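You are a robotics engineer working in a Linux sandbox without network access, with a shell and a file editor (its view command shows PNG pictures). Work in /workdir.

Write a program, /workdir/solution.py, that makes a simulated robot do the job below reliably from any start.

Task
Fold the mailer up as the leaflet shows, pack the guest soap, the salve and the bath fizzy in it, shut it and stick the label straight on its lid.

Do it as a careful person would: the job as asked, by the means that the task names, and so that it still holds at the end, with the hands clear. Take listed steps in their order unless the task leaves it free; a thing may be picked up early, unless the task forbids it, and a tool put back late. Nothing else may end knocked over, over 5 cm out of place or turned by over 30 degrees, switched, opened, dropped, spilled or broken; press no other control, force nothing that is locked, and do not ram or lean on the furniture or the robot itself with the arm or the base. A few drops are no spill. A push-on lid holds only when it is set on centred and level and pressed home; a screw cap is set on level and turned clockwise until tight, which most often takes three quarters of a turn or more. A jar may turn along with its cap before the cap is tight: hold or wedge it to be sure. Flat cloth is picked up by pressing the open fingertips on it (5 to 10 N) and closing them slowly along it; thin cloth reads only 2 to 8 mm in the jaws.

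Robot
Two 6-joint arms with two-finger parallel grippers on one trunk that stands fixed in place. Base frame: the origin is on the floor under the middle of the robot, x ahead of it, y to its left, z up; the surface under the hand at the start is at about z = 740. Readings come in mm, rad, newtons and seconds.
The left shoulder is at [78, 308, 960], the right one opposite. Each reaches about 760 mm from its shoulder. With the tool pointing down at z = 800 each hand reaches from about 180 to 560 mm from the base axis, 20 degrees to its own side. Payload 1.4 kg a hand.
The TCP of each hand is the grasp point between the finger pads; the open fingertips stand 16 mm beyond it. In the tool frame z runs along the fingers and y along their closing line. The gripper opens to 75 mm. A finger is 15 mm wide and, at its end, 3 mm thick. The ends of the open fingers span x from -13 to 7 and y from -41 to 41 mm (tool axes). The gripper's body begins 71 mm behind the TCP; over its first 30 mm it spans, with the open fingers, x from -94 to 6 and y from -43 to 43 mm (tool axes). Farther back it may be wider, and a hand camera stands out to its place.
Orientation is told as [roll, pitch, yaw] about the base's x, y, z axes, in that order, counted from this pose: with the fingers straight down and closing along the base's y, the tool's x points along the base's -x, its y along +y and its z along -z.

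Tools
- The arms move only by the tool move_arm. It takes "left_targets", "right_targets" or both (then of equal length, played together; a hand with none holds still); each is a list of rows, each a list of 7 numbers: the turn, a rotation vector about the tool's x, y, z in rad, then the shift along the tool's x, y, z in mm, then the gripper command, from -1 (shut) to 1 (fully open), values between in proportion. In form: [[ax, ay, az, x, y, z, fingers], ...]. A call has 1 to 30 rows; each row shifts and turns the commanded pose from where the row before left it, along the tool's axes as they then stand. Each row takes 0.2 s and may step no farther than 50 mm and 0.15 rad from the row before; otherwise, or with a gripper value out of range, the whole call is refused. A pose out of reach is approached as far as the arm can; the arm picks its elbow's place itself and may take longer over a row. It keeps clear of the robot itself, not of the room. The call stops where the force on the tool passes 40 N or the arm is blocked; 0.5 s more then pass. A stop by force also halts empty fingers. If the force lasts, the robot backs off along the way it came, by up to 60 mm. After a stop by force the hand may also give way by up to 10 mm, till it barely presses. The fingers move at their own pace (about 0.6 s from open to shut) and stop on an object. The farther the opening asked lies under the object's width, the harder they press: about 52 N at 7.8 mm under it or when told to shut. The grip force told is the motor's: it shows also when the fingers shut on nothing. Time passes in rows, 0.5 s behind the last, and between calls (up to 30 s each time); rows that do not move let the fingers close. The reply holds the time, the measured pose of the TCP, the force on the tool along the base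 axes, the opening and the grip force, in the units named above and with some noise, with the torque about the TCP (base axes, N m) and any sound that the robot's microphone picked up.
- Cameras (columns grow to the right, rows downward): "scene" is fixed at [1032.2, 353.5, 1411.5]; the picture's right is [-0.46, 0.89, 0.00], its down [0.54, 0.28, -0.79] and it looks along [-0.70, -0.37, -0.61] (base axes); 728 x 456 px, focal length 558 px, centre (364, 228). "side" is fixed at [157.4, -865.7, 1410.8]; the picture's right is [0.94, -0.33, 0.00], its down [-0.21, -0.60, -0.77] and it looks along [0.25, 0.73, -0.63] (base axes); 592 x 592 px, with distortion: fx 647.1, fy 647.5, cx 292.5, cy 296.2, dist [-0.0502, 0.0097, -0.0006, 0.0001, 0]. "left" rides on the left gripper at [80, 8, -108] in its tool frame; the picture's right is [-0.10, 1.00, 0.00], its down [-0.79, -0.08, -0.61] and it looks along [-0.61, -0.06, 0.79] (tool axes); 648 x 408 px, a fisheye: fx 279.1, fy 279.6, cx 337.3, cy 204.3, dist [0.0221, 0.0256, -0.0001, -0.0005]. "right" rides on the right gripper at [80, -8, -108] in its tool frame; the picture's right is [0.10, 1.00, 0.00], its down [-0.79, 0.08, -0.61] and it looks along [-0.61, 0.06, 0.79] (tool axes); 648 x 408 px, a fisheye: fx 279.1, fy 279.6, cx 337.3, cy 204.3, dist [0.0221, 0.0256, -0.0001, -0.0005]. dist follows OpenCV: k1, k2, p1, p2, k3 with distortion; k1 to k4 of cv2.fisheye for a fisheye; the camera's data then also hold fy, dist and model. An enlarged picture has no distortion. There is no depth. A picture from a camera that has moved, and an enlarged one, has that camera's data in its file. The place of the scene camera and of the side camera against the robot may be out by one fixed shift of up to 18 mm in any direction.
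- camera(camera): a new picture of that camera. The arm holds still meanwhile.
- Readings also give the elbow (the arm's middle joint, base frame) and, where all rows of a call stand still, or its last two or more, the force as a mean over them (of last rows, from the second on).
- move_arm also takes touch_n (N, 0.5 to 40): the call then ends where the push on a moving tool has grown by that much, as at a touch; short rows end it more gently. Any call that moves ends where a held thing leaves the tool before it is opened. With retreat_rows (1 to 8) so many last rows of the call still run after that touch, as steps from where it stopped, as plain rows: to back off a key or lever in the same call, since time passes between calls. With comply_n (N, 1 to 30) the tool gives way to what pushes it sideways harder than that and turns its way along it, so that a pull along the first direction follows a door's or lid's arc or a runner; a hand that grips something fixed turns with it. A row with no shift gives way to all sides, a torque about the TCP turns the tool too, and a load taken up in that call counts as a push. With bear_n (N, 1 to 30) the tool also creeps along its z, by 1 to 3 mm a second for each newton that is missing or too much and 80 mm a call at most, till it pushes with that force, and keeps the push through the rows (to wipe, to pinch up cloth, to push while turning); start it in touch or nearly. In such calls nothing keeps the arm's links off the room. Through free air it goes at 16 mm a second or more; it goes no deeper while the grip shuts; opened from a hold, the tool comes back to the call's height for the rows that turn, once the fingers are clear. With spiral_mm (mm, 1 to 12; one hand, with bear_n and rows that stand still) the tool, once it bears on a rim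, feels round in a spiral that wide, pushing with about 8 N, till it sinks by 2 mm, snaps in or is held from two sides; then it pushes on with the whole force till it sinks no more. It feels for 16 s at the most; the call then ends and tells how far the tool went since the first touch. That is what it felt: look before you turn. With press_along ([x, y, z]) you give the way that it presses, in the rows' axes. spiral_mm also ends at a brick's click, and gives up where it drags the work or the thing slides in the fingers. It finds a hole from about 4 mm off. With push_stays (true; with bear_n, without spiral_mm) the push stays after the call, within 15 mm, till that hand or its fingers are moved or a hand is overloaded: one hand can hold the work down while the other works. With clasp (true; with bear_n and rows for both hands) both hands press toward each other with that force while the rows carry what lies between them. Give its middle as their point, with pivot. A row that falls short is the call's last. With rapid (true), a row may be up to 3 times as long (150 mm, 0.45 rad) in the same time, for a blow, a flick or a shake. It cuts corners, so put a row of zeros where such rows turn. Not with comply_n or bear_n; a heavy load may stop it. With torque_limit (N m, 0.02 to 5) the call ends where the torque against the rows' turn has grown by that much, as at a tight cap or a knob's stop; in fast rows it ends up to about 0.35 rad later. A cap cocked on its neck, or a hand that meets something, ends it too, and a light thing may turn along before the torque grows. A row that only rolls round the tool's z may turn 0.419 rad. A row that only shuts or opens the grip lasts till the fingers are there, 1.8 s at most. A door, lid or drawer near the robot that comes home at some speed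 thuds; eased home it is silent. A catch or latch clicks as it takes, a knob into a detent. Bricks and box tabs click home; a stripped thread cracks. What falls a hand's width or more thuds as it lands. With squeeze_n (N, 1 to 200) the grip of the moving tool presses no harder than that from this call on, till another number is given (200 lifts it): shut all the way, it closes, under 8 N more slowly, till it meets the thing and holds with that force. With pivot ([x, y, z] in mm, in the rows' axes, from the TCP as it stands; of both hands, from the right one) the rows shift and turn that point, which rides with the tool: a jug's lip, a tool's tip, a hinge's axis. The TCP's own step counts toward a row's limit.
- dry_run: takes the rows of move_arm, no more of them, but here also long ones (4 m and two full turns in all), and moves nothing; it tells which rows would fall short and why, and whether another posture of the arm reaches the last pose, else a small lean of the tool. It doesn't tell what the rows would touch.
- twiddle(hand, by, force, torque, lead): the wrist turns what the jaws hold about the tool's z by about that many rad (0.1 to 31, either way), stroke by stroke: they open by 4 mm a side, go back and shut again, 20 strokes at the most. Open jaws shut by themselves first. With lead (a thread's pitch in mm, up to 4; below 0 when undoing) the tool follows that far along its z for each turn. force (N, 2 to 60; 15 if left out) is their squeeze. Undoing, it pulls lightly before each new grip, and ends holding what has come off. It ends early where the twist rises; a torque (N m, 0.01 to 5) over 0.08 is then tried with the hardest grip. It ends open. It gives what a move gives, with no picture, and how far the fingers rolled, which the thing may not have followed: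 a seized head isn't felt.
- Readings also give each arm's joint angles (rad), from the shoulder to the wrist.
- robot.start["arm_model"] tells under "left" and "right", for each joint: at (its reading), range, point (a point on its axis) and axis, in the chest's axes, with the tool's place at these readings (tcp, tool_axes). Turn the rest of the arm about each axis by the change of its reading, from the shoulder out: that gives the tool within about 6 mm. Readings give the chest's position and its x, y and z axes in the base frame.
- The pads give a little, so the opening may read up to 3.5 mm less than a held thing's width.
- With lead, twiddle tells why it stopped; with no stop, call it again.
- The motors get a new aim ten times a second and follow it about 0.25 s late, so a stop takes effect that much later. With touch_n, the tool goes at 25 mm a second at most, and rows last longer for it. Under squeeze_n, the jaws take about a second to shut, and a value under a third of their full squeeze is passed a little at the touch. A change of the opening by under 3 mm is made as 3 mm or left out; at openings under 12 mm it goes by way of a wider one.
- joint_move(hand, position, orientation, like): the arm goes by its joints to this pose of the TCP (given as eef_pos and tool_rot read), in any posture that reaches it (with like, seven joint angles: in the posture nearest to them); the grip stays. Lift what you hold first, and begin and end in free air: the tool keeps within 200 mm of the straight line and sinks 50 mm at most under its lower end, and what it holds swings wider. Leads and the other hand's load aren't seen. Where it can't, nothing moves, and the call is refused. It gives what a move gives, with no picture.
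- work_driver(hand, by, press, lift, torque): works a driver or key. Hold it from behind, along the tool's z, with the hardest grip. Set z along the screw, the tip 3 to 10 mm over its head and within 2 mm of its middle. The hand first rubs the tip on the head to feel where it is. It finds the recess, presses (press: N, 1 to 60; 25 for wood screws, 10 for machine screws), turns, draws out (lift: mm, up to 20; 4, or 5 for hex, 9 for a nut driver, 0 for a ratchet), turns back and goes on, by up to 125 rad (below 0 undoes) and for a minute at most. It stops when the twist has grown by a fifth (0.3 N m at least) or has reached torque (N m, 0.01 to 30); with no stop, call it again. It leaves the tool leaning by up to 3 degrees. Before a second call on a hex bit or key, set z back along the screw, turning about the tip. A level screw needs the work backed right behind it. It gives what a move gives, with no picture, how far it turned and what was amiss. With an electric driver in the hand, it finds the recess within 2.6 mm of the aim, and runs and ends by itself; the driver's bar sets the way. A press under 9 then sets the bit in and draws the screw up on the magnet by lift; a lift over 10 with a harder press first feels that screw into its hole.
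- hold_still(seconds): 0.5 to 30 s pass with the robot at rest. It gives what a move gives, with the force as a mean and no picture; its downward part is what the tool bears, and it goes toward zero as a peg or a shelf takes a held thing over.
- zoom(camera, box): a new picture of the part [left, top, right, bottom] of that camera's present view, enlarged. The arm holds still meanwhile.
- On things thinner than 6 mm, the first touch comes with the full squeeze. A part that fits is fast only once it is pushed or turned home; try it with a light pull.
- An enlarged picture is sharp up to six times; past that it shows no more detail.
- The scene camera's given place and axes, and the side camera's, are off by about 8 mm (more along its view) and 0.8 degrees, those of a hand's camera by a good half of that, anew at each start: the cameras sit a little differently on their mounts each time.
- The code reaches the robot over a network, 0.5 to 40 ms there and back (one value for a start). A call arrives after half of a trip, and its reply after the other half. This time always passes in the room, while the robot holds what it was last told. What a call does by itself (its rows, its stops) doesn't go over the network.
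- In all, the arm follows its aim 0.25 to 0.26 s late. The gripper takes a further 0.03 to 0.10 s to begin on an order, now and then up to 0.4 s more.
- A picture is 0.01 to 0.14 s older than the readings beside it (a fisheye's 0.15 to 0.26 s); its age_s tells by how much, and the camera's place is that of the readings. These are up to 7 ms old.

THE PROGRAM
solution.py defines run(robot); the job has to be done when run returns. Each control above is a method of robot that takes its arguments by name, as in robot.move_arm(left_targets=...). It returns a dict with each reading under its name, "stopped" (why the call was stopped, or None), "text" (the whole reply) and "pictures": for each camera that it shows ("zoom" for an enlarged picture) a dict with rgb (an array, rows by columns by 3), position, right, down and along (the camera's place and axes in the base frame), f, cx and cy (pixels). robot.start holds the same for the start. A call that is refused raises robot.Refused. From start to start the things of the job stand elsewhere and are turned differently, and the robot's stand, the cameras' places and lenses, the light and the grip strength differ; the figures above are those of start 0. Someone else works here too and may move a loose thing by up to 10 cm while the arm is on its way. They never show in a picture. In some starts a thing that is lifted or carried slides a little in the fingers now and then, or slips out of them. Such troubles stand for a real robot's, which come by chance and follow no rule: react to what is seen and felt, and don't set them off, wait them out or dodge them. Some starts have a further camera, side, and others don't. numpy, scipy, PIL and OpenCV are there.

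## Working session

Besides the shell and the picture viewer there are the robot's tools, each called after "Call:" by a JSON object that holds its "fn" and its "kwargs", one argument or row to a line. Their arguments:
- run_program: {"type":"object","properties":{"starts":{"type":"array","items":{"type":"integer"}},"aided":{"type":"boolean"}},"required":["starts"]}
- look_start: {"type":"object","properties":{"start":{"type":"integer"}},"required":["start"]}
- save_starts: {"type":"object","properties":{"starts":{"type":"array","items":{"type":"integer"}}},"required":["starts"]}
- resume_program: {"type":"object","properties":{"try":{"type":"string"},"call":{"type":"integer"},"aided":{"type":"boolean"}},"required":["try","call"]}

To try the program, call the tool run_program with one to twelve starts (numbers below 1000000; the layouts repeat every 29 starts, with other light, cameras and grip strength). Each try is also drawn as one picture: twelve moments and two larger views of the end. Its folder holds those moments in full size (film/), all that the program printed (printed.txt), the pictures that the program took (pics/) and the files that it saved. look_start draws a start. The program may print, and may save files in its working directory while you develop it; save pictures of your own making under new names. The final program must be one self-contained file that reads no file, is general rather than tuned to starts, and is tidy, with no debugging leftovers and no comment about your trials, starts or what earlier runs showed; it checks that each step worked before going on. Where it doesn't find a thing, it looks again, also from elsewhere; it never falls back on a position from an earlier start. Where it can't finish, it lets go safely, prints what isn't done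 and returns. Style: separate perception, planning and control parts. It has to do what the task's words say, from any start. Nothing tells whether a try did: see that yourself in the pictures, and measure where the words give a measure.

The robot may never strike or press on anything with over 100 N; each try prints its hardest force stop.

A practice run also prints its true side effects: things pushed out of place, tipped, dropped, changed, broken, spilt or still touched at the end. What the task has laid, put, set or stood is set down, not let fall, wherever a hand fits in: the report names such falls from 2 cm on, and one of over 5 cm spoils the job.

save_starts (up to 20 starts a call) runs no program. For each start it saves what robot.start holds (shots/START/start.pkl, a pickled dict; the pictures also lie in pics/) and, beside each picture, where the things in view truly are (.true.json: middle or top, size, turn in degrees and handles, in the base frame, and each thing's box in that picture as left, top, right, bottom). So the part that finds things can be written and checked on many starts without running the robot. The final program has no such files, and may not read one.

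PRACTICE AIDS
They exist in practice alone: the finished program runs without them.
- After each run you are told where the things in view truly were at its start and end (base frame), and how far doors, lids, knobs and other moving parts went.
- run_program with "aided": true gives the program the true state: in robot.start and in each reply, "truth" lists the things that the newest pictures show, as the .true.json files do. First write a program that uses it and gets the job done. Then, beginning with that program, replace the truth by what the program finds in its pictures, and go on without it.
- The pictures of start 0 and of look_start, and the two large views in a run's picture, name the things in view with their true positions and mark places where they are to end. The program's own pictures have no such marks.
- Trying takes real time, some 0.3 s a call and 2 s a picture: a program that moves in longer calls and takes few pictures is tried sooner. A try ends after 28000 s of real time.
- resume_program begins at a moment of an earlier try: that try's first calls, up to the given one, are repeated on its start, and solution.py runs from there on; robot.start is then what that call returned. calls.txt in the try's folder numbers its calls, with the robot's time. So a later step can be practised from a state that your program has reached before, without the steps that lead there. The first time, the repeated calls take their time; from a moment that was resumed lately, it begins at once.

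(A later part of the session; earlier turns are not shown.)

```bash
cd /workdir && ls && wc -l src/*.py exp/dev.py exp/all.py
```

```text
build.py
des.py
exp
last.sh
lg.sh
lib.py
mont.py
pics
py
rect.py
rep.py
runs
s.sh
shots
sim.py
solution.py
src
start0
summ.py
tmp
vw.py
   105 src/00_head.py
    74 src/10_mailer.py
   170 src/20_arm.py
   222 src/30_view.py
   110 src/32_things.py
   122 src/34_folded.py
    69 src/40_plan.py
   111 src/42_room.py
   357 src/45_folds.py
    54 src/46_goods.py
    56 src/47_pack.py
    68 src/48_places.py
   137 src/50_control.py
   158 src/55_worker.py
   441 src/60_job.py
   136 exp/dev.py
     1 exp/all.py
  2391 total
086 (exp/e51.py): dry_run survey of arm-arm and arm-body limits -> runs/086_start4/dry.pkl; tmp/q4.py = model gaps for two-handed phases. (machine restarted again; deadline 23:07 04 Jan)
```

```bash
cd /workdir && cat src/60_job.py
```

```text
# ======================================================================================
# The job
# ======================================================================================

class Job(Worker):
    """The steps of the job."""

    def __init__(self, robot):
        super().__init__(robot)
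        self.goods = {}
        self.label = self.leaflet = None

    def survey(self):
        """Find the flat blank, and calibrate the arms and the cameras on it."""
        rig = self.rig
        self.rest()
        for _ in attempts("the flat mailer can't be measured"):
            before = {camera: self.look(camera) for camera in rig.lenses}
            self.box, shots = find_blank(before.values()), []
            for hand in HANDS:
                for goal in survey_poses(hand, self.box):
                    self.travel({hand: goal})
                    shots.append((hand, self.look(hand), rig.read(hand)))
                self.rest(hand)
            sightings = [(hand, read, locate_camera(view, self.box)) for hand, view, read in shots]
            sightings = [sighting for sighting in sightings if sighting[2] is not None]
            if len(sightings) > 0.7 * len(shots) and same_blank(before["scene"], self.look("scene")):
                break
        rays = {hand: fingertip_ray([view for name, view, _ in shots if name == hand], rig.models[hand].mount)
                for hand in HANDS}
        self.box, _ = calibrate(rig.models, sightings, rays, self.box)
        for camera in rig.fixed:
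            view = rig.look(camera, apply(self.box, 1.2 * mailer_points({})))
            seen = locate_camera(view, self.box)
            if seen is not None:
                rig.fixed[camera] = self.box @ seen @ inverse(view.pose)
        for hand, view, read in shots:
            view.pose = rig.models[hand].camera_on(rig.models[hand].true_pose(read))
        self.leaflet = find_leaflet([view for _, view, _ in shots], self.box)
        self.room.table_edge = apply(self.box, mailer_points({}))[:, 0].min() - 10

    def search(self, hand, find, names):
        """The frames of these things, as a hand's camera sees them from above."""
        spots = [(x, -SIDE[hand] * y, TABLE_Z) for y in (300, 150) for x in (450, 300, 600)]
        found = find([self.look(camera) for camera in (hand, *self.rig.fixed)])
        for spot in spots:
            for point in [np.mean([frame[:3, 3] for frame in found.values()], 0)] * bool(found) + [np.array(spot)]:
                self.travel({hand: viewing_pose(self.room, hand, point, self.obstacles(hand))})
                found = find([self.look(hand)])
                if all(name in found for name in names):
                    return found
        raise Failure("can't find the " + " and the ".join(name for name in names if name not in found))

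    def explore(self):
        self.goods = self.search("left", find_goods, GOODS)
        self.label = self.search("right", find_label, ["label"])["label"]
        self.room.furnish(self.label, self.goods, self.leaflet)

    def place_blank(self):
        """Drag the flat blank to where the arms can work on it."""
        goal = plan_place(self.room, self.box, "flat", "walls")
        wanted = min(22, room_for(self.room, "flat", goal).min())
        self.observe()
        for attempt in range(9):
            turn = abs(place_of(inverse(goal) @ self.box)[2])
            if room_for(self.room, "flat", self.box).min() > wanted - 1.5 * attempt and turn < 5 + attempt:
                break
            self.drag(plan_drag(self.room, self.box, step_towards(self.room, self.box, goal)))
            self.observe()
        require(room_for(self.room, "flat", self.box).min() > 0, "the flat mailer can't be brought within reach")
        self.rest()

    def take_flap(self, hold):
        """The flat flap is bent up by friction, till a finger fits under it."""
        lift, lower = lift_flap()
        scoop = scoop_flap() + [holding_flap(*hold, 14), holding_flap(*hold)]
        for _ in attempts("the lid's flap doesn't come up", 5):
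            with self.pinned("left", [(x, 172) for x in (30, 50, 70)], lift + scoop, against=(-1, 0)):
                self.do("right", brace_flap())
                self.go("right", lift, 30)
                self.rig.wait(3)
                self.go("right", lower + scoop)
            if self.holds("right", 4, 3):
                break
            self.let_go("right", FORK, 50)

    def raise_walls(self):
        """The back wall is bent up by the lid's flap; leant back, it lifts the front wall into the other hand."""
        goal = self.better_place("walls", "ears")
        flat, bent, slack, leant = plan_heave(self.room, "right", self.box, self.box if goal is None else goal)
        heave = swing_lid(flat, bent)
        self.take_flap(flat)
        with self.pinned("left", [(10, -20)], heave, {"back": bent[0]}):
            self.go("right", heave)
            self.rig.wait(SETTING_TIME)
            self.go("right", swing_lid(bent, slack, effort=0), 80)
        self.angles |= {"back": slack[0], "right flap": slack[1]}
        self.rest("left")
        self.carry("right", goal, 0)
        catch = catch_front_wall()
        self.approach("left", catch[0])
        self.go("right", [holding_flap(*leant).but((0, 0, 10))])
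        self.angles |= {"pitch": 13, "roll": -2, "back": leant[0] + 13, "right flap": leant[1]}
        self.observe("left", "pitch", "roll", "back")
        self.angles |= {"pitch": 0, "roll": 0, "back": slack[0]}
        self.go("left", catch[:3])
        self.go_both({"left": catch[3:] + [anchor_front_wall(62)], "right": [holding_flap(*slack).but((0, 6, 0))]})
        require(self.holds("left", 5, 4), "the front wall was missed")

    def set_walls(self):
        """Each hand in turn bends its wall past square, while the other one holds the mailer down."""
        start, bent, slack = plan_second_heave(self.room, "right", self.box)
        self.go("right", [self.last["right"].but(opening=14), holding_flap(*start, 14)] + 2 * [holding_flap(*start)])
        self.go("right", swing_lid(start, bent))
        self.rig.wait(SETTING_TIME)
        self.go("right", swing_lid(bent, slack, effort=0) + leave_flap(slack), 80)
        self.go("left", [anchor_front_wall(104)])
        self.rig.wait(SETTING_TIME)
        self.go("left", [anchor_front_wall(62)])
        self.leave_front_wall()
        self.angles |= {"back": 58, "front": 56, "right flap": 6}
        self.observe("left", "front", "back")
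        require(min(self.angles["front"], self.angles["back"]) > 42, "the front and back walls don't stay up")

    def take_front_wall(self):
        wall = self.angles["front"]
        around = holding_front(max(wall, 68), opening=36)
        around = around.but(holding_front(wall).pose[:3, 3] - around.pose[:3, 3])
        self.do("left", [around.but((0, -4, 0), back=45), around.but((0, -4, 0)), around.but(opening=0.0)])
        require(self.holds("left"), "the front wall was missed")
        self.go("left", [holding_front(100).but((0, 0, 5))])
        self.carry("left", self.better_place("ears", "right side", "left side"), 0)
        self.go("left", [holding_front(90).but(force=2 * DOWN)])
        self.angles["front"] = 88

    def leave_front_wall(self):
        held = self.last["left"].but(force=np.zeros(3))
        self.go("left", [held] + [held.but((0, -4, 0), back, opening=44) for back in (0, 40)], 80)

    def fold_ears(self, hand, degrees):
        for wall in ("front", "back"):
            self.line_up(hand, fold_ear(wall, self.angles[wall], degrees)[0][0], wall)
            push, leave = fold_ear(wall, self.angles[wall], degrees)
            self.go(hand, push)
            self.rig.wait(SETTING_TIME)
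            self.go(hand, leave, 80)
            self.angles[f"{hand} {wall} ear"] = sprung_back(degrees)

    def fold_right_ears(self):
        self.take_front_wall()
        self.fold_ears("right", OVERFOLD)
        self.line_up("right", stand_back_wall(52)[0], "back")
        stroke = stand_back_wall(self.angles["back"])
        self.go("right", stroke[:2])
        self.go("right", stroke[2:], 30)
        self.leave_front_wall()
        self.angles["back"] = 87

    def fold_left_ears(self):
        self.fold_ears("left", 132)
        self.do("left", take_ears())
        require(self.holds("left"), "the left ears were missed")
        self.withdraw("right", (0, 0, 5), (30, 0, 50))
        self.angles |= {"left front ear": 90, "left back ear": 90}

    def raise_side(self, hand):
        """The holding hand tips the box, so that this hand can take the wing's end and bend the wing up."""
        holder, scoop = OTHER[hand], scoop_wing()
        self.line_up(hand, scoop[0], "front", "back")
        require(min(self.angles["front"], self.angles["back"]) > 78, "the front and back walls aren't upright")
        level = self.here(holder)
        self.go(holder, placed(turn_about((98, 0, 0), (0, 1, 0), 9), [level]))
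        self.go(hand, scoop[1:3])
        self.go_both({hand: scoop[3:], holder: [level]})
        require(self.holds(hand), f"the {hand} wing was missed")
        self.go(hand, raise_wing())
        self.rig.wait(SETTING_TIME)
        self.go(hand, leave_wing(), 80)
        self.angles |= {f"{hand} outer": 53, f"{hand} top": 6, f"{hand} inner": 8}

    def roll_side(self, hand, stroke):
        self.do(hand, stroke)
        for step in squeeze_wing():
            self.go(hand, [step], 20)
        self.go(hand, [step.but(opening=3)])
        require(self.holds(hand, DOUBLE_WALL, 3), f"the {hand} inner wall doesn't roll in")
        self.angles |= {f"{hand} {part}": 90 for part in ("outer", "top", "inner", "front ear", "back ear")}

    def seat_side(self, hand):
        """The fingers slide down the double wall and let it go; returns whether its tabs then keep it up."""
        for newtons in (0, 8, 16, 24):
            self.go(hand, [holding_side(newtons)], 20, squeeze_n=12)
        self.let_go(hand)
        self.approach(hand, pressing_side(0)[0])
        folded = dict(self.angles)
        self.angles |= {f"{hand} outer": 51, f"{hand} top": 45, f"{hand} inner": 64}
        self.observe(None, f"{hand} outer")
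        if self.angles[f"{hand} outer"] < 62:
            return False
        self.angles = folded
        return True

    def latch_side(self, hand):
        self.do(hand, pressing_side(0)[:2])
        self.go(hand, pressing_side(33)[2:], 20)
        self.rig.wait(3)
        self.withdraw(hand, (0, 0, 5), (0, 0, 40))

    def lock_side(self, hand):
        for _ in attempts(f"the {hand} wall's tabs don't stay in their slots"):
            if self.seat_side(hand):
                break
            self.roll_side(hand, roll_wing_again())
        self.latch_side(hand)

    def hold_side(self, hand):
        self.do(hand, take_side())
        require(self.holds(hand, DOUBLE_WALL, 3), f"the box's {hand} side was missed")

    def fold_right_side(self):
        self.carry("left", self.better_place("right side", "left side"))
        self.raise_side("right")
        self.roll_side("right", roll_wing())
        self.let_go("left")

    def fold_left_side(self):
        self.carry("right", self.better_place("left side", "packing"))
        self.raise_side("left")
        self.roll_side("left", roll_wing())

    def lock_sides(self):
        self.lock_side("left")
        self.hold_side("left")
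        self.lock_side("right")
        self.let_go("left", 30)
        for attempt in attempts("the side walls' tabs don't click home", 5):
            self.rest()
            if self.rig.clicks >= len(SLOTS):
                break
            self.latch_side(HANDS[attempt % 2])

    def move_box(self, *stages):
        goal = self.better_place(*stages)
        if goal is not None:
            self.hold_side("right")
            self.carry("right", goal)
            self.let_go("right", 30)
            self.rest("right")
            self.observe()

    def pick(self, name, pitches):
        """Take a good from where it lies; returns the pitch with which to set it down, or None."""
        rig, obstacles = self.rig, self.obstacles("left")
        tip, pitch = plan_pick(self.room, "left", name, self.goods, pitches, obstacles)
        self.travel({"left": pose((0, 0, 55)) @ tip}, 70)
        seen = fit_thing([self.look("left")], name, self.goods[name])
        if seen is None or separation(seen, self.goods[name])[0] > 15:
            return None
        tip = seen @ inverse(self.goods[name]) @ tip
        rig.move({"left": [(pose((0, 0, up)) @ tip, 70) for up in (35, 0)]}, 60)
        rig.move({"left": [(tip, 0.0)]}, squeeze_n=10)
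        rig.move({"left": [(pose((0, 0, up)) @ tip, 0.0) for up in (0, 0, 85)]}, 80)
        return pitch if self.holds("left", 47, 5) else None

    def set_down(self, x, pitch):
        low = setting_down(x, pitch)
        self.travel({"left": self.path("left", [low.but((0, 0, 80))])[0][0]}, speed=120)
        self.observe("left")
        self.go("left", [low.but((0, 0, up)) for up in (70, 0)])
        placed_well = self.holds("left", 47, 5)
        self.go("left", [low.but((0, 0, up), opening=58) for up in (0, 0, 0, 85)], 70)
        return placed_well

    def pack_good(self, name, x, pitches):
        for _ in attempts(f"the {name} isn't packed", 4):
            pitch = self.pick(name, reachable_pitches(self.room, "left", self.box, x, pitches))
            if pitch is not None and self.set_down(x, pitch):
                break
            self.goods = self.search("left", find_goods, self.goods)
        del self.goods[name], self.room.blocks[name]

    def pack(self):
        self.move_box("packing", "lid")
        for name, (x, pitches) in zip(GOODS, BERTHS):
            self.pack_good(name, x, pitches)
        self.rest("left")

    def fold_flap(self, hand):
        """The other hand clamps the lid while this one folds a flap; it ends pinching the flap."""
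        self.do(OTHER[hand], clamp_tuck())
        require(self.holds(OTHER[hand]), "the tuck was missed")
        for attempt in attempts(f"the {hand} flap doesn't stay folded"):
            push, leave = fold_ear("lid", 89, 158 + 4 * attempt)
            self.do(hand, push)
            self.rig.wait(SETTING_TIME)
            self.go(hand, leave, 80)
            self.angles[f"{hand} flap"] = 95
            self.observe(hand, f"{hand} flap")
            if self.angles[f"{hand} flap"] > 89 - attempt:
                break
        self.pinch_flap(hand, 91)

    def pinch_flap(self, hand, angle):
        self.do(hand, with_lid(self.angles.get("lid", 0), square_flap(angle)))
        require(self.holds(hand), f"the {hand} flap was missed")
        self.angles[f"{hand} flap"] = angle

    def release_flap(self, hand):
        apart = self.last[hand].but(opening=20)
        self.go(hand, [apart, apart, apart.but(back=55)], 120)
        self.rest(hand)

    def fold_flaps(self):
        self.move_box("lid")
        self.fold_flap("right")
        self.go("left", [clamp_tuck()[index] for index in (1, 1, 0)], 100)
        self.rest("left")
        self.release_flap("right")
        self.fold_flap("left")

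    def fold_tuck(self):
        self.go("right", [self.last["right"].but(opening=14, force=np.zeros(3)), holding_tuck(0, 0, 35, opening=14)]
                + 2 * [holding_tuck(0, 0, 35)])
        require(self.holds("right"), "the tuck was missed")
        self.go("right", [holding_tuck(0, tuck, 35) for tuck in np.linspace(0, 80, 5)])
        self.rig.wait(3)
        slack = holding_tuck(0, 44, 35)
        self.go("right", [slack, slack.but(opening=36), slack.but(back=55, opening=36)])
        self.angles["tuck"] = 44

    def start_lid(self):
        """Roll the tuck in and start the flaps into the box; returns by how much they have to be reset for that."""
        roll, swing = with_lid(self.angles.get("lid", 0), roll_tuck()), lower_lid()[:3]
        self.do("right", roll)
        if self.held_up("right") > 8:
            self.go("right", roll[::-1])
            self.release_flap("left")
            return -3
        self.release_flap("left")
        self.go("right", swing)
        self.angles |= {"lid": 42, "tuck": 142}
        self.observe(None, "lid", "pitch")
        if self.angles.pop("pitch") < -3 or self.angles["lid"] < 30:
            self.go("right", swing[::-1])
            self.let_go("right", 70, 60)
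            return 3
        return 0

    def shut_lid(self):
        for _ in attempts("the flaps are in the lid's way"):
            reset = self.start_lid()
            if not reset:
                break
            self.angles |= {"lid": 0, "tuck": 75}
            self.observe(None, "lid", "tuck")
            self.pinch_flap("right", self.angles["right flap"] + reset)
            self.release_flap("right")
            self.pinch_flap("left", self.angles["left flap"] + reset)
        self.go("right", lower_lid()[3:])
        self.rig.wait(3)
        self.withdraw("right", (0, 0, 10), (0, 0, 110))
        self.angles |= {"lid": 90, "tuck": 90}
        self.observe(None, "lid")
        require(self.angles["lid"] > 74, "the lid doesn't stay shut")
        self.rest("right")

    def face_label_hand(self):
        """Turn the shut box till the right hand can lay the label straight on it; returns the holds for that."""
        for _ in attempts("the lid is out of reach for the label", 5):
            space, *holds = plan_label(self.room, self.label, self.box)
            turned = {hand: plan_label(self.room, self.label, moved(self.box, 0, 10, 15 * SIDE[hand]))[0] for hand in HANDS}
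            hand = max(turned, key=turned.get)
            if space > min(16, turned[hand] - 2):
                return holds
            self.do(hand, nudge())
            self.rest(hand)
            self.observe()

    def peel_label(self):
        """Take the label off its feeder by its free end; returns the hold with which to lay it."""
        for _ in attempts("the label doesn't come off its feeder", 4):
            self.label = self.search("right", find_label, ["label"])["label"]
            self.room.set_feeder(self.label)
            take, lay = self.face_label_hand()
            stroke = placed(inverse(self.box) @ self.label, take_label(take))
            self.approach("right", stroke[0])
            seen = fit_thing([self.look("right")], "label", self.label)
            if seen is None or separation(seen, self.label)[0] > 12:
                continue
            self.go("right", placed(inverse(self.box) @ blend(self.label, seen, 0.5), take_label(take)))
            if self.holds("right", 0.6, 0.45):
                return lay

    def stick_label(self):
        hold = self.peel_label()
        stroke = placed(LABEL_SPOT, lay_label(hold))
        self.line_up("right", stroke[0])
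        self.travel({"left": viewing_pose(self.room, "left", apply(self.box @ LABEL_SPOT, (0, 0, 40)), self.obstacles("left"))})
        hanging = self.rig.tip("right") @ hanging_label(hold)
        seen = fit_thing([view for camera, view in self.mailer_views().items() if camera != "right"], "held label", hanging)
        require(seen is not None, "the label isn't in the hand")
        stroke = placed(moved(LABEL_SPOT, *place_of(inverse(seen) @ hanging)), lay_label(hold))
        self.go("right", stroke[:2])
        self.go("right", stroke[2:], 30)
        self.approach("left", dab(30)[0].but((0, 0, 30)))
        self.go("left", dab(30)[:2])
        apart = stroke[-1].but(opening=12)
        self.go("right", [apart, apart, apart.but((0, -40, 0))], 20)
        self.withdraw("right", (0, -5, 40))
        self.rest("right")
        self.go("left", dab(30)[2:] + dab(13) + dab(-9) + dab(-31))
        self.withdraw("left", (0, 0, 40))
        self.rest("left")
        self.observe(None, "lid")
        seen = fit_thing(self.mailer_views().values(), "stuck label", self.box @ LABEL_SPOT)
        require(seen is not None and (np.abs(place_of(inverse(self.box @ LABEL_SPOT) @ seen)) < (20, 10, 6)).all(),
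                "the label isn't straight on the lid")


STEPS = {
    "fold the mailer up": (Job.survey, Job.explore, Job.place_blank, Job.raise_walls, Job.set_walls,
                           Job.fold_right_ears, Job.fold_left_ears, Job.fold_right_side, Job.fold_left_side,
                           Job.lock_sides),
    "pack the goods": (Job.pack,),
    "shut the lid": (Job.fold_flaps, Job.fold_tuck, Job.shut_lid),
    "stick the label on": (Job.stick_label,),
}


def run(robot):
    job, undone = Job(robot), list(STEPS)
    try:
        for part, steps in STEPS.items():
            for step in steps:
                step(job)
            undone.remove(part)
        print("Done.")
    except (Failure, robot.Refused) as trouble:
        print(f"Stopped because {trouble}. Not done: {', '.join(undone)}.")
        for hand in HANDS:
            job.let_go(hand)
```

```bash
cd /workdir && cat src/00_head.py src/10_mailer.py src/20_arm.py
```

```text
"""Fold a gift mailer, pack it, shut it and label it.

Lengths are in mm.  A pose is a 4 x 4 matrix.  A hand's pose is that of its fingertips, with the
tool's axes.  The box frame lies on the table under the middle of the mailer's bottom, with X to
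the right and Y towards the lid.
"""
import contextlib
import copy
import functools
import itertools
import re

import cv2
import numpy as np
from scipy import ndimage
from scipy.optimize import least_squares, minimize
from scipy.spatial import cKDTree
from scipy.spatial.distance import cdist

TABLE_Z = 740.0
HANDS = ("left", "right")
SIDE = {"left": -1, "right": 1}
OTHER = {"left": "right", "right": "left"}
RIGHTWARD, FORWARD, DOWN = np.diag([1.0, -1.0, -1.0])


class Failure(Exception):
    """A step that could not be done."""


# ======================================================================================
# Geometry
# ======================================================================================

def unit(v):
    v = np.asarray(v, float)
    return v / (np.linalg.norm(v, axis=-1, keepdims=True) + 1e-12)


def sind(degrees):
    return np.sin(np.radians(degrees))


def cosd(degrees):
    return np.cos(np.radians(degrees))


def rotation(vector):
    return cv2.Rodrigues(np.asarray(vector, float))[0]


def rotation_vector(matrix):
    axis = np.array([matrix[2, 1] - matrix[1, 2], matrix[0, 2] - matrix[2, 0],
                     matrix[1, 0] - matrix[0, 1]]) / 2
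    sine = np.linalg.norm(axis)
    return axis * np.arctan2(sine, (np.trace(matrix) - 1) / 2) / max(sine, 1e-12)


def pose(position=(0, 0, 0), axes=None):
    result = np.eye(4)
    result[:3, 3] = position
    if axes is not None:
        result[:3, :3] = axes
    return result


def inverse(frame):
    return pose(-frame[:3, :3].T @ frame[:3, 3], frame[:3, :3].T)


def apply(frame, points):
    return np.asarray(points, float) @ frame[:3, :3].T + frame[:3, 3]


def on_table(x, y, yaw):
    """The frame that lies on the table at x, y, turned by yaw degrees."""
    return pose((x, y, TABLE_Z), rotation((0, 0, np.radians(yaw))))


def place_of(frame):
    """x, y and yaw of a frame that lies on the table."""
    return np.array([frame[0, 3], frame[1, 3], np.degrees(np.arctan2(frame[1, 0], frame[0, 0]))])


def turn_about(point, axis, degrees):
    axes = rotation(unit(axis) * np.radians(degrees))
    return pose(point - axes @ np.asarray(point, float), axes)


def blend(first, second, share):
    turn = rotation_vector(first[:3, :3].T @ second[:3, :3])
    return pose(first[:3, 3] + share * (second[:3, 3] - first[:3, 3]),
                first[:3, :3] @ rotation(share * turn))


def separation(first, second):
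    """Distance (mm) and angle (rad) between two poses."""
    return (np.linalg.norm(first[:3, 3] - second[:3, 3]),
            np.linalg.norm(rotation_vector(first[:3, :3].T @ second[:3, :3])))


def arc(x, y, radius, start, end, count=5):
    return [(x + radius * cosd(a), y + radius * sind(a)) for a in np.linspace(start, end, count)]


# ======================================================================================
# The mailer: its panels as they lie in the flat blank
# ======================================================================================

CARD, DOUBLE_WALL = 3.0, 9.8
GOODS = {"guest soap": (35, 24, 24), "salve": (24, 24, 22), "bath fizzy": (24, 24, 22)}  # half sides, height
LABEL_HEIGHT, TRAY_FLOOR = 75.0, 5.0


class Panel:
    """A stiff piece of the blank; it rises about a crease through `hinge` on its parent."""

    def __init__(self, parent, hinge, outward, outline):
        self.parent = parent
        self.hinge = np.array([*hinge, CARD / 2])
        self.axis = np.cross([*outward, 0], [0, 0, 1.0])
        self.outline = np.array(outline, float)

    def samples(self, step=16):
        """Points that are spread evenly over the panel."""
        low, high = self.outline.min(0), self.outline.max(0)
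        xs, ys = (np.linspace(a, b, 2 + int((b - a) / step)) for a, b in zip(low, high))
        return [(x, y, CARD / 2) for x in xs for y in ys
                if cv2.pointPolygonTest(self.outline.astype(np.float32), (x, y), True) > -4]


def make_panels():
    def both_halves(half):
        return half + [(-x, y) for x, y in half[::-1] if abs(x) > 1e-6]

    panels = {
        "bottom": Panel(None, (0, 0), (0, 1), both_halves([(98, -56.5), (98, 56.5)])),
        "front": Panel("bottom", (0, -56.5), (0, -1),
                       both_halves(arc(0, -114.3, 11, 90, 0) + [(95, -114.3), (95, -56.5)])),
        "back": Panel("bottom", (0, 56.5), (0, 1), both_halves([(95, 56.5), (95, 114.3)])),
        "lid": Panel("back", (0, 114.3), (0, 1), both_halves([(87, 114.3), (87, 223)])),
        "tuck": Panel("lid", (0, 223), (0, 1), both_halves([(82, 223)] + arc(60, 252, 22, 0, 90))),
    }
    ear = [(95, 59.5), (142, 59.5), (147, 64.5), (147, 96), (122, 110), (95, 112)]
    wings = [
        ("front ear", "front", 95, [(x, -y) for x, y in ear[::-1]]),
        ("back ear", "back", 95, ear),
        ("outer", "bottom", 98, [(98, -56.5), (101, -57.7), (156, -57.7), (156, 57.7),
                                 (101, 57.7), (98, 56.5)]),
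        ("top", "{} outer", 156, [(156, -54), (163, -54), (163, 54), (156, 54)]),
        ("inner", "{} top", 163, [(163, -54), (218.5, -50.5), (218.5, 50.5), (163, 54)]),
        ("flap", "lid", 87, [(87, 116), (95, 117.5), (105, 123), (115, 132.5), (125, 145.5),
                             (135, 162), (135, 199), (87, 216)]),
    ]
    for hand, side in SIDE.items():
        for name, parent, crease, outline in wings:
            panels[f"{hand} {name}"] = Panel(parent.format(hand), (side * crease, 0), (side, 0),
                                             [(side * x, y) for x, y in outline[::side]])
    return panels


PANELS = make_panels()
SLOTS = [np.array([(89, 18), (93.5, 18), (93.5, 41), (89, 41)]) * (sx, sy)
         for sx in (-1, 1) for sy in (-1, 1)]


def panel_frames(angles):
    """Where each panel of the flat blank is carried by these angles of the creases and of the bottom (degrees)."""
    pitch, roll = angles.get("pitch", 0.0), angles.get("roll", 0.0)
    frames = {"bottom": turn_about((0, 56.5 * np.tanh(2 * pitch), 0), RIGHTWARD, -pitch)
              @ turn_about((98 * np.tanh(2 * roll), 0, 0), FORWARD, -roll)}
    for name, panel in PANELS.items():
        if panel.parent:
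            frames[name] = frames[panel.parent] @ turn_about(panel.hinge, panel.axis,
                                                             angles.get(name, 0.0))
    return frames


# ======================================================================================
# The arms: kinematics, and what lies between their readings and the truth
# ======================================================================================

JOINT_LOW = np.array([-2.583, -1.536, 0.36, -1.536, 0.2, -2.059])    # short of a straight elbow or wrist
JOINT_HIGH = np.array([3.019, 2.059, 3.054, 1.536, 3.107, 2.059])
JOINT_STIFFNESS = np.array([240.0, 300.0, 280.0, 30.0, 18.0, 15.0])
JOINT_LEVER = np.array([350.0, 300.0, 280.0, 200.0, 170.0, 130.0])   # about how far the hand goes per rad
SHOULDER = np.array([60.0, -300.0, 960.0])
UPPER_ARM, FOREARM, FOREARM_BEND, WRIST_LINK = 264.0, 252.24, 0.2402, 74.3
TIP_FROM_TCP = np.array([0.0, 0.0, 16.0])
TIP_CORNER = np.array([5.6, 0.0, -0.4])    # the outermost point of the shut fingers, as their camera sees them
TIP_FROM_WRIST = np.array([44.0, 0.0, 166.1]) + TIP_FROM_TCP
FULL_GAP, TIP_WIDTH, TIP_THICKNESS = 75.0, 12.0, 2.5
MIRROR = np.diag([1.0, -1.0, 1.0, 1.0])


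def as_right(hand, frame):
    """The left arm is the mirror image of the right one."""
    return MIRROR @ frame @ MIRROR if hand == "left" else frame


def joint_angles(hand, tip):
    """The six joint angles for a fingertip pose; the elbow is straight where it is too far."""
    tip = as_right(hand, tip)
    across, _, along = tip[:3, :3].T
    wrist = apply(tip, -TIP_FROM_WRIST) - SHOULDER
    outward = unit([wrist[0], wrist[1], 0])
    normal = np.array([-outward[1], outward[0], 0])
    pitch = np.arctan2(along @ outward, along[2]) % (2 * np.pi)
    swivel = np.cos(pitch) * outward - [0, 0, np.sin(pitch)]
    reach = wrist @ outward - WRIST_LINK * np.sin(pitch) - 20
    height = wrist[2] - WRIST_LINK * np.cos(pitch)
    elbow = np.arccos(np.clip((reach ** 2 + height ** 2 - UPPER_ARM ** 2 - FOREARM ** 2)
                              / (2 * UPPER_ARM * FOREARM), -1, 1))
    shoulder = np.arctan2(reach, height) - np.arctan2(FOREARM * np.sin(elbow),
                                                      UPPER_ARM + FOREARM * np.cos(elbow))
    return np.array([np.arctan2(outward[1], outward[0]), shoulder, elbow + FOREARM_BEND,
                     pitch - shoulder - elbow - FOREARM_BEND,
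                     np.pi / 2 - np.arcsin(np.clip(along @ normal, -1, 1)),
                     np.arctan2(-swivel @ tip[:3, 1], swivel @ across)])


def joint_margin(hand, tip):
    """How far (rad) the nearest joint is from its end; below zero the pose is out of reach."""
    angles = joint_angles(hand, tip)
    return min((angles - JOINT_LOW).min(), (JOINT_HIGH - angles).min())


def spare_reach(angles):
    """By how much (mm) the arm could still stretch."""
    return (UPPER_ARM + FOREARM) * (1 - np.cos((angles[2] - FOREARM_BEND) / 2))


def arm_chain(angles):
    """Fingertip pose of the right arm, and a point on and the direction of each joint's axis."""
    links = ((0, 0, 0), (20, 0, 0), (0, 0, UPPER_ARM), (-60, 0, 245), (0, 0, WRIST_LINK), (0, 0, 0))
    point, axes, points, directions = SHOULDER, np.eye(3), [], []
    for link, axis, angle in zip(links, (2, 1, 1, 1, 0, 2), angles - [0, 0, 0, 0, np.pi / 2, 0]):
        point = point + axes @ link
        points.append(point)
        directions.append(axes[:, axis])
        axes = axes @ rotation(np.eye(3)[axis] * angle)
    return pose(point + axes @ TIP_FROM_WRIST, axes), np.array(points), np.array(directions)


def within_reach(hand, tip):
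    """This pose, or the nearest one that the joints allow."""
    angles = np.clip(joint_angles(hand, tip), JOINT_LOW + 0.01, JOINT_HIGH - 0.01)
    return as_right(hand, arm_chain(angles)[0])


def gravity_torques(angles):
    """Roughly what the arm's own weight puts on each joint (N m)."""
    tip, points, directions = arm_chain(angles)
    centres = np.array([points[0], points[1:3].mean(0), points[2:4].mean(0),
                        points[4] - 50 * directions[4], points[4], apply(tip, (-44, 0, -116))])
    weights = np.triu(np.tile([0, 13.7, 9.8, 4.5, 3.9, 5.9], (6, 1)))
    moments = (weights @ centres - weights.sum(1)[:, None] * points) / 1000
    return moments[:, 0] * directions[:, 1] - moments[:, 1] * directions[:, 0]


def pushing(hand, tip, force):
    """The pose to aim at so that the soft joints make fingertips held at `tip` exert `force`."""
    angles = joint_angles(hand, tip)
    rest, points, directions = arm_chain(angles)
    levers = np.cross(directions, rest[:3, 3] - points) / 1000
    torques = levers @ (np.asarray(force) * (1, SIDE[hand], 1))
    return tip @ as_right(hand, inverse(rest) @ arm_chain(angles + torques / JOINT_STIFFNESS)[0])


class ArmModel:
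    """Joint offsets, sag and play of one arm, and how its base and its camera really sit."""

    SPREAD = np.r_[0.5, 1, 1, 4, 3, 3,                  # joint offsets, degrees
                   0.01, 0.1, 0.15, 0.5, 0.3, 0.01,     # sag, degrees per N m
                   0.01, 0.01, 0.01, 0.25, 0.25, 0.01,  # play, degrees
                   15, 10, 5, 0.4, 0.6, 0.4,            # shift of the hand (mm) and tilt of the base (degrees)
                   3, 4, 6, 0.5, 0.5, 0.5]              # camera, mm and degrees
    LONGEST_SHIFT = 0.15                                # rad; the shift fades where it would take more of a joint

    def __init__(self, hand, mount):
        self.hand = hand
        self.mount = mount
        self.errors = np.zeros(len(self.SPREAD))
        self.trim = np.zeros(6), np.zeros(3)

    def tip_at(self, angles, torques):
        offset, sag, play, base, _ = self.errors.reshape(5, 6)
        tip, points, directions = arm_chain(angles)
        jacobian = np.c_[np.cross(directions, tip[:3, 3] - points), directions].T
        shift = np.linalg.solve(jacobian + 1e-6 * np.eye(6), np.r_[base[:3], 0, 0, 0])
        shift /= max(1, np.abs(shift).max() / self.LONGEST_SHIFT)
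        tip = arm_chain(angles + shift + np.radians(offset + sag * torques + play * np.tanh(torques / 0.1)))[0]
        tilt = rotation(np.radians(base[3:]))
        return as_right(self.hand, pose(SHOULDER - tilt @ SHOULDER, tilt) @ tip)

    def camera_on(self, tip):
        slip = self.errors[-6:]
        return tip @ self.mount @ pose(slip[:3], rotation(np.radians(slip[3:])))

    def trim_at(self, angles):
        there, shift = self.trim
        return shift * np.exp(-np.sum(((angles - there) * JOINT_LEVER / 250) ** 2))

    def correct(self, read, shift):
        """The hand was seen this far from where it was thought to be; that holds for like postures, too."""
        angles = joint_angles(self.hand, read)
        self.trim = angles, self.trim_at(angles) + shift

    def true_pose(self, read):
        angles = joint_angles(self.hand, read)
        nominal = as_right(self.hand, arm_chain(angles)[0])
        return pose(self.trim_at(angles)) @ read @ inverse(nominal) @ self.tip_at(angles, gravity_torques(angles))

    def read_pose(self, true):
        read = true
        for _ in range(4):
            read = read @ inverse(self.true_pose(read)) @ true
        return read


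def calibrate(models, sightings, tip_rays, blank):
    """Fit the arm models to (hand, read pose, camera pose in the box frame) triples.

    Returns the blank's frame and the root mean square of what is left unexplained (mm).
    """
    postures = [joint_angles(hand, read) for hand, read, _ in sightings]
    torques = [gravity_torques(angles) for angles in postures]

    def misfit(x):
        for hand, share in zip(HANDS, x[3:].reshape(2, -1)):
            models[hand].errors = share * ArmModel.SPREAD
        box, rows, drift = on_table(*x[:3]), [], np.zeros(2)
        for (hand, read, seen), angles, torque in zip(sightings, postures, torques):
            tip = models[hand].tip_at(angles, torque)
            drift += (tip - read)[:2, 3] / len(sightings)
            gap = inverse(box @ seen) @ models[hand].camera_on(tip)
            rows += [apply(gap, (0, 0, 150)) - (0, 0, 150), 150 * rotation_vector(gap[:3, :3])]
        rows += [300 * (unit(apply(inverse(models[hand].camera_on(np.eye(4))), TIP_CORNER)) - ray)
                 for hand, ray in tip_rays.items()]
        return np.r_[np.ravel(rows) / 0.4, x[3:], drift / 3]

    best = np.r_[place_of(blank), np.zeros(2 * len(ArmModel.SPREAD))]
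    for loss in ("soft_l1", "cauchy"):
        best = least_squares(misfit, best, loss=loss, f_scale=2, max_nfev=25, ftol=1e-4).x
    left_over = misfit(best)[:6 * len(sightings)] * 0.4
    return on_table(*best[:3]), float(np.sqrt(np.mean(left_over ** 2)))
```

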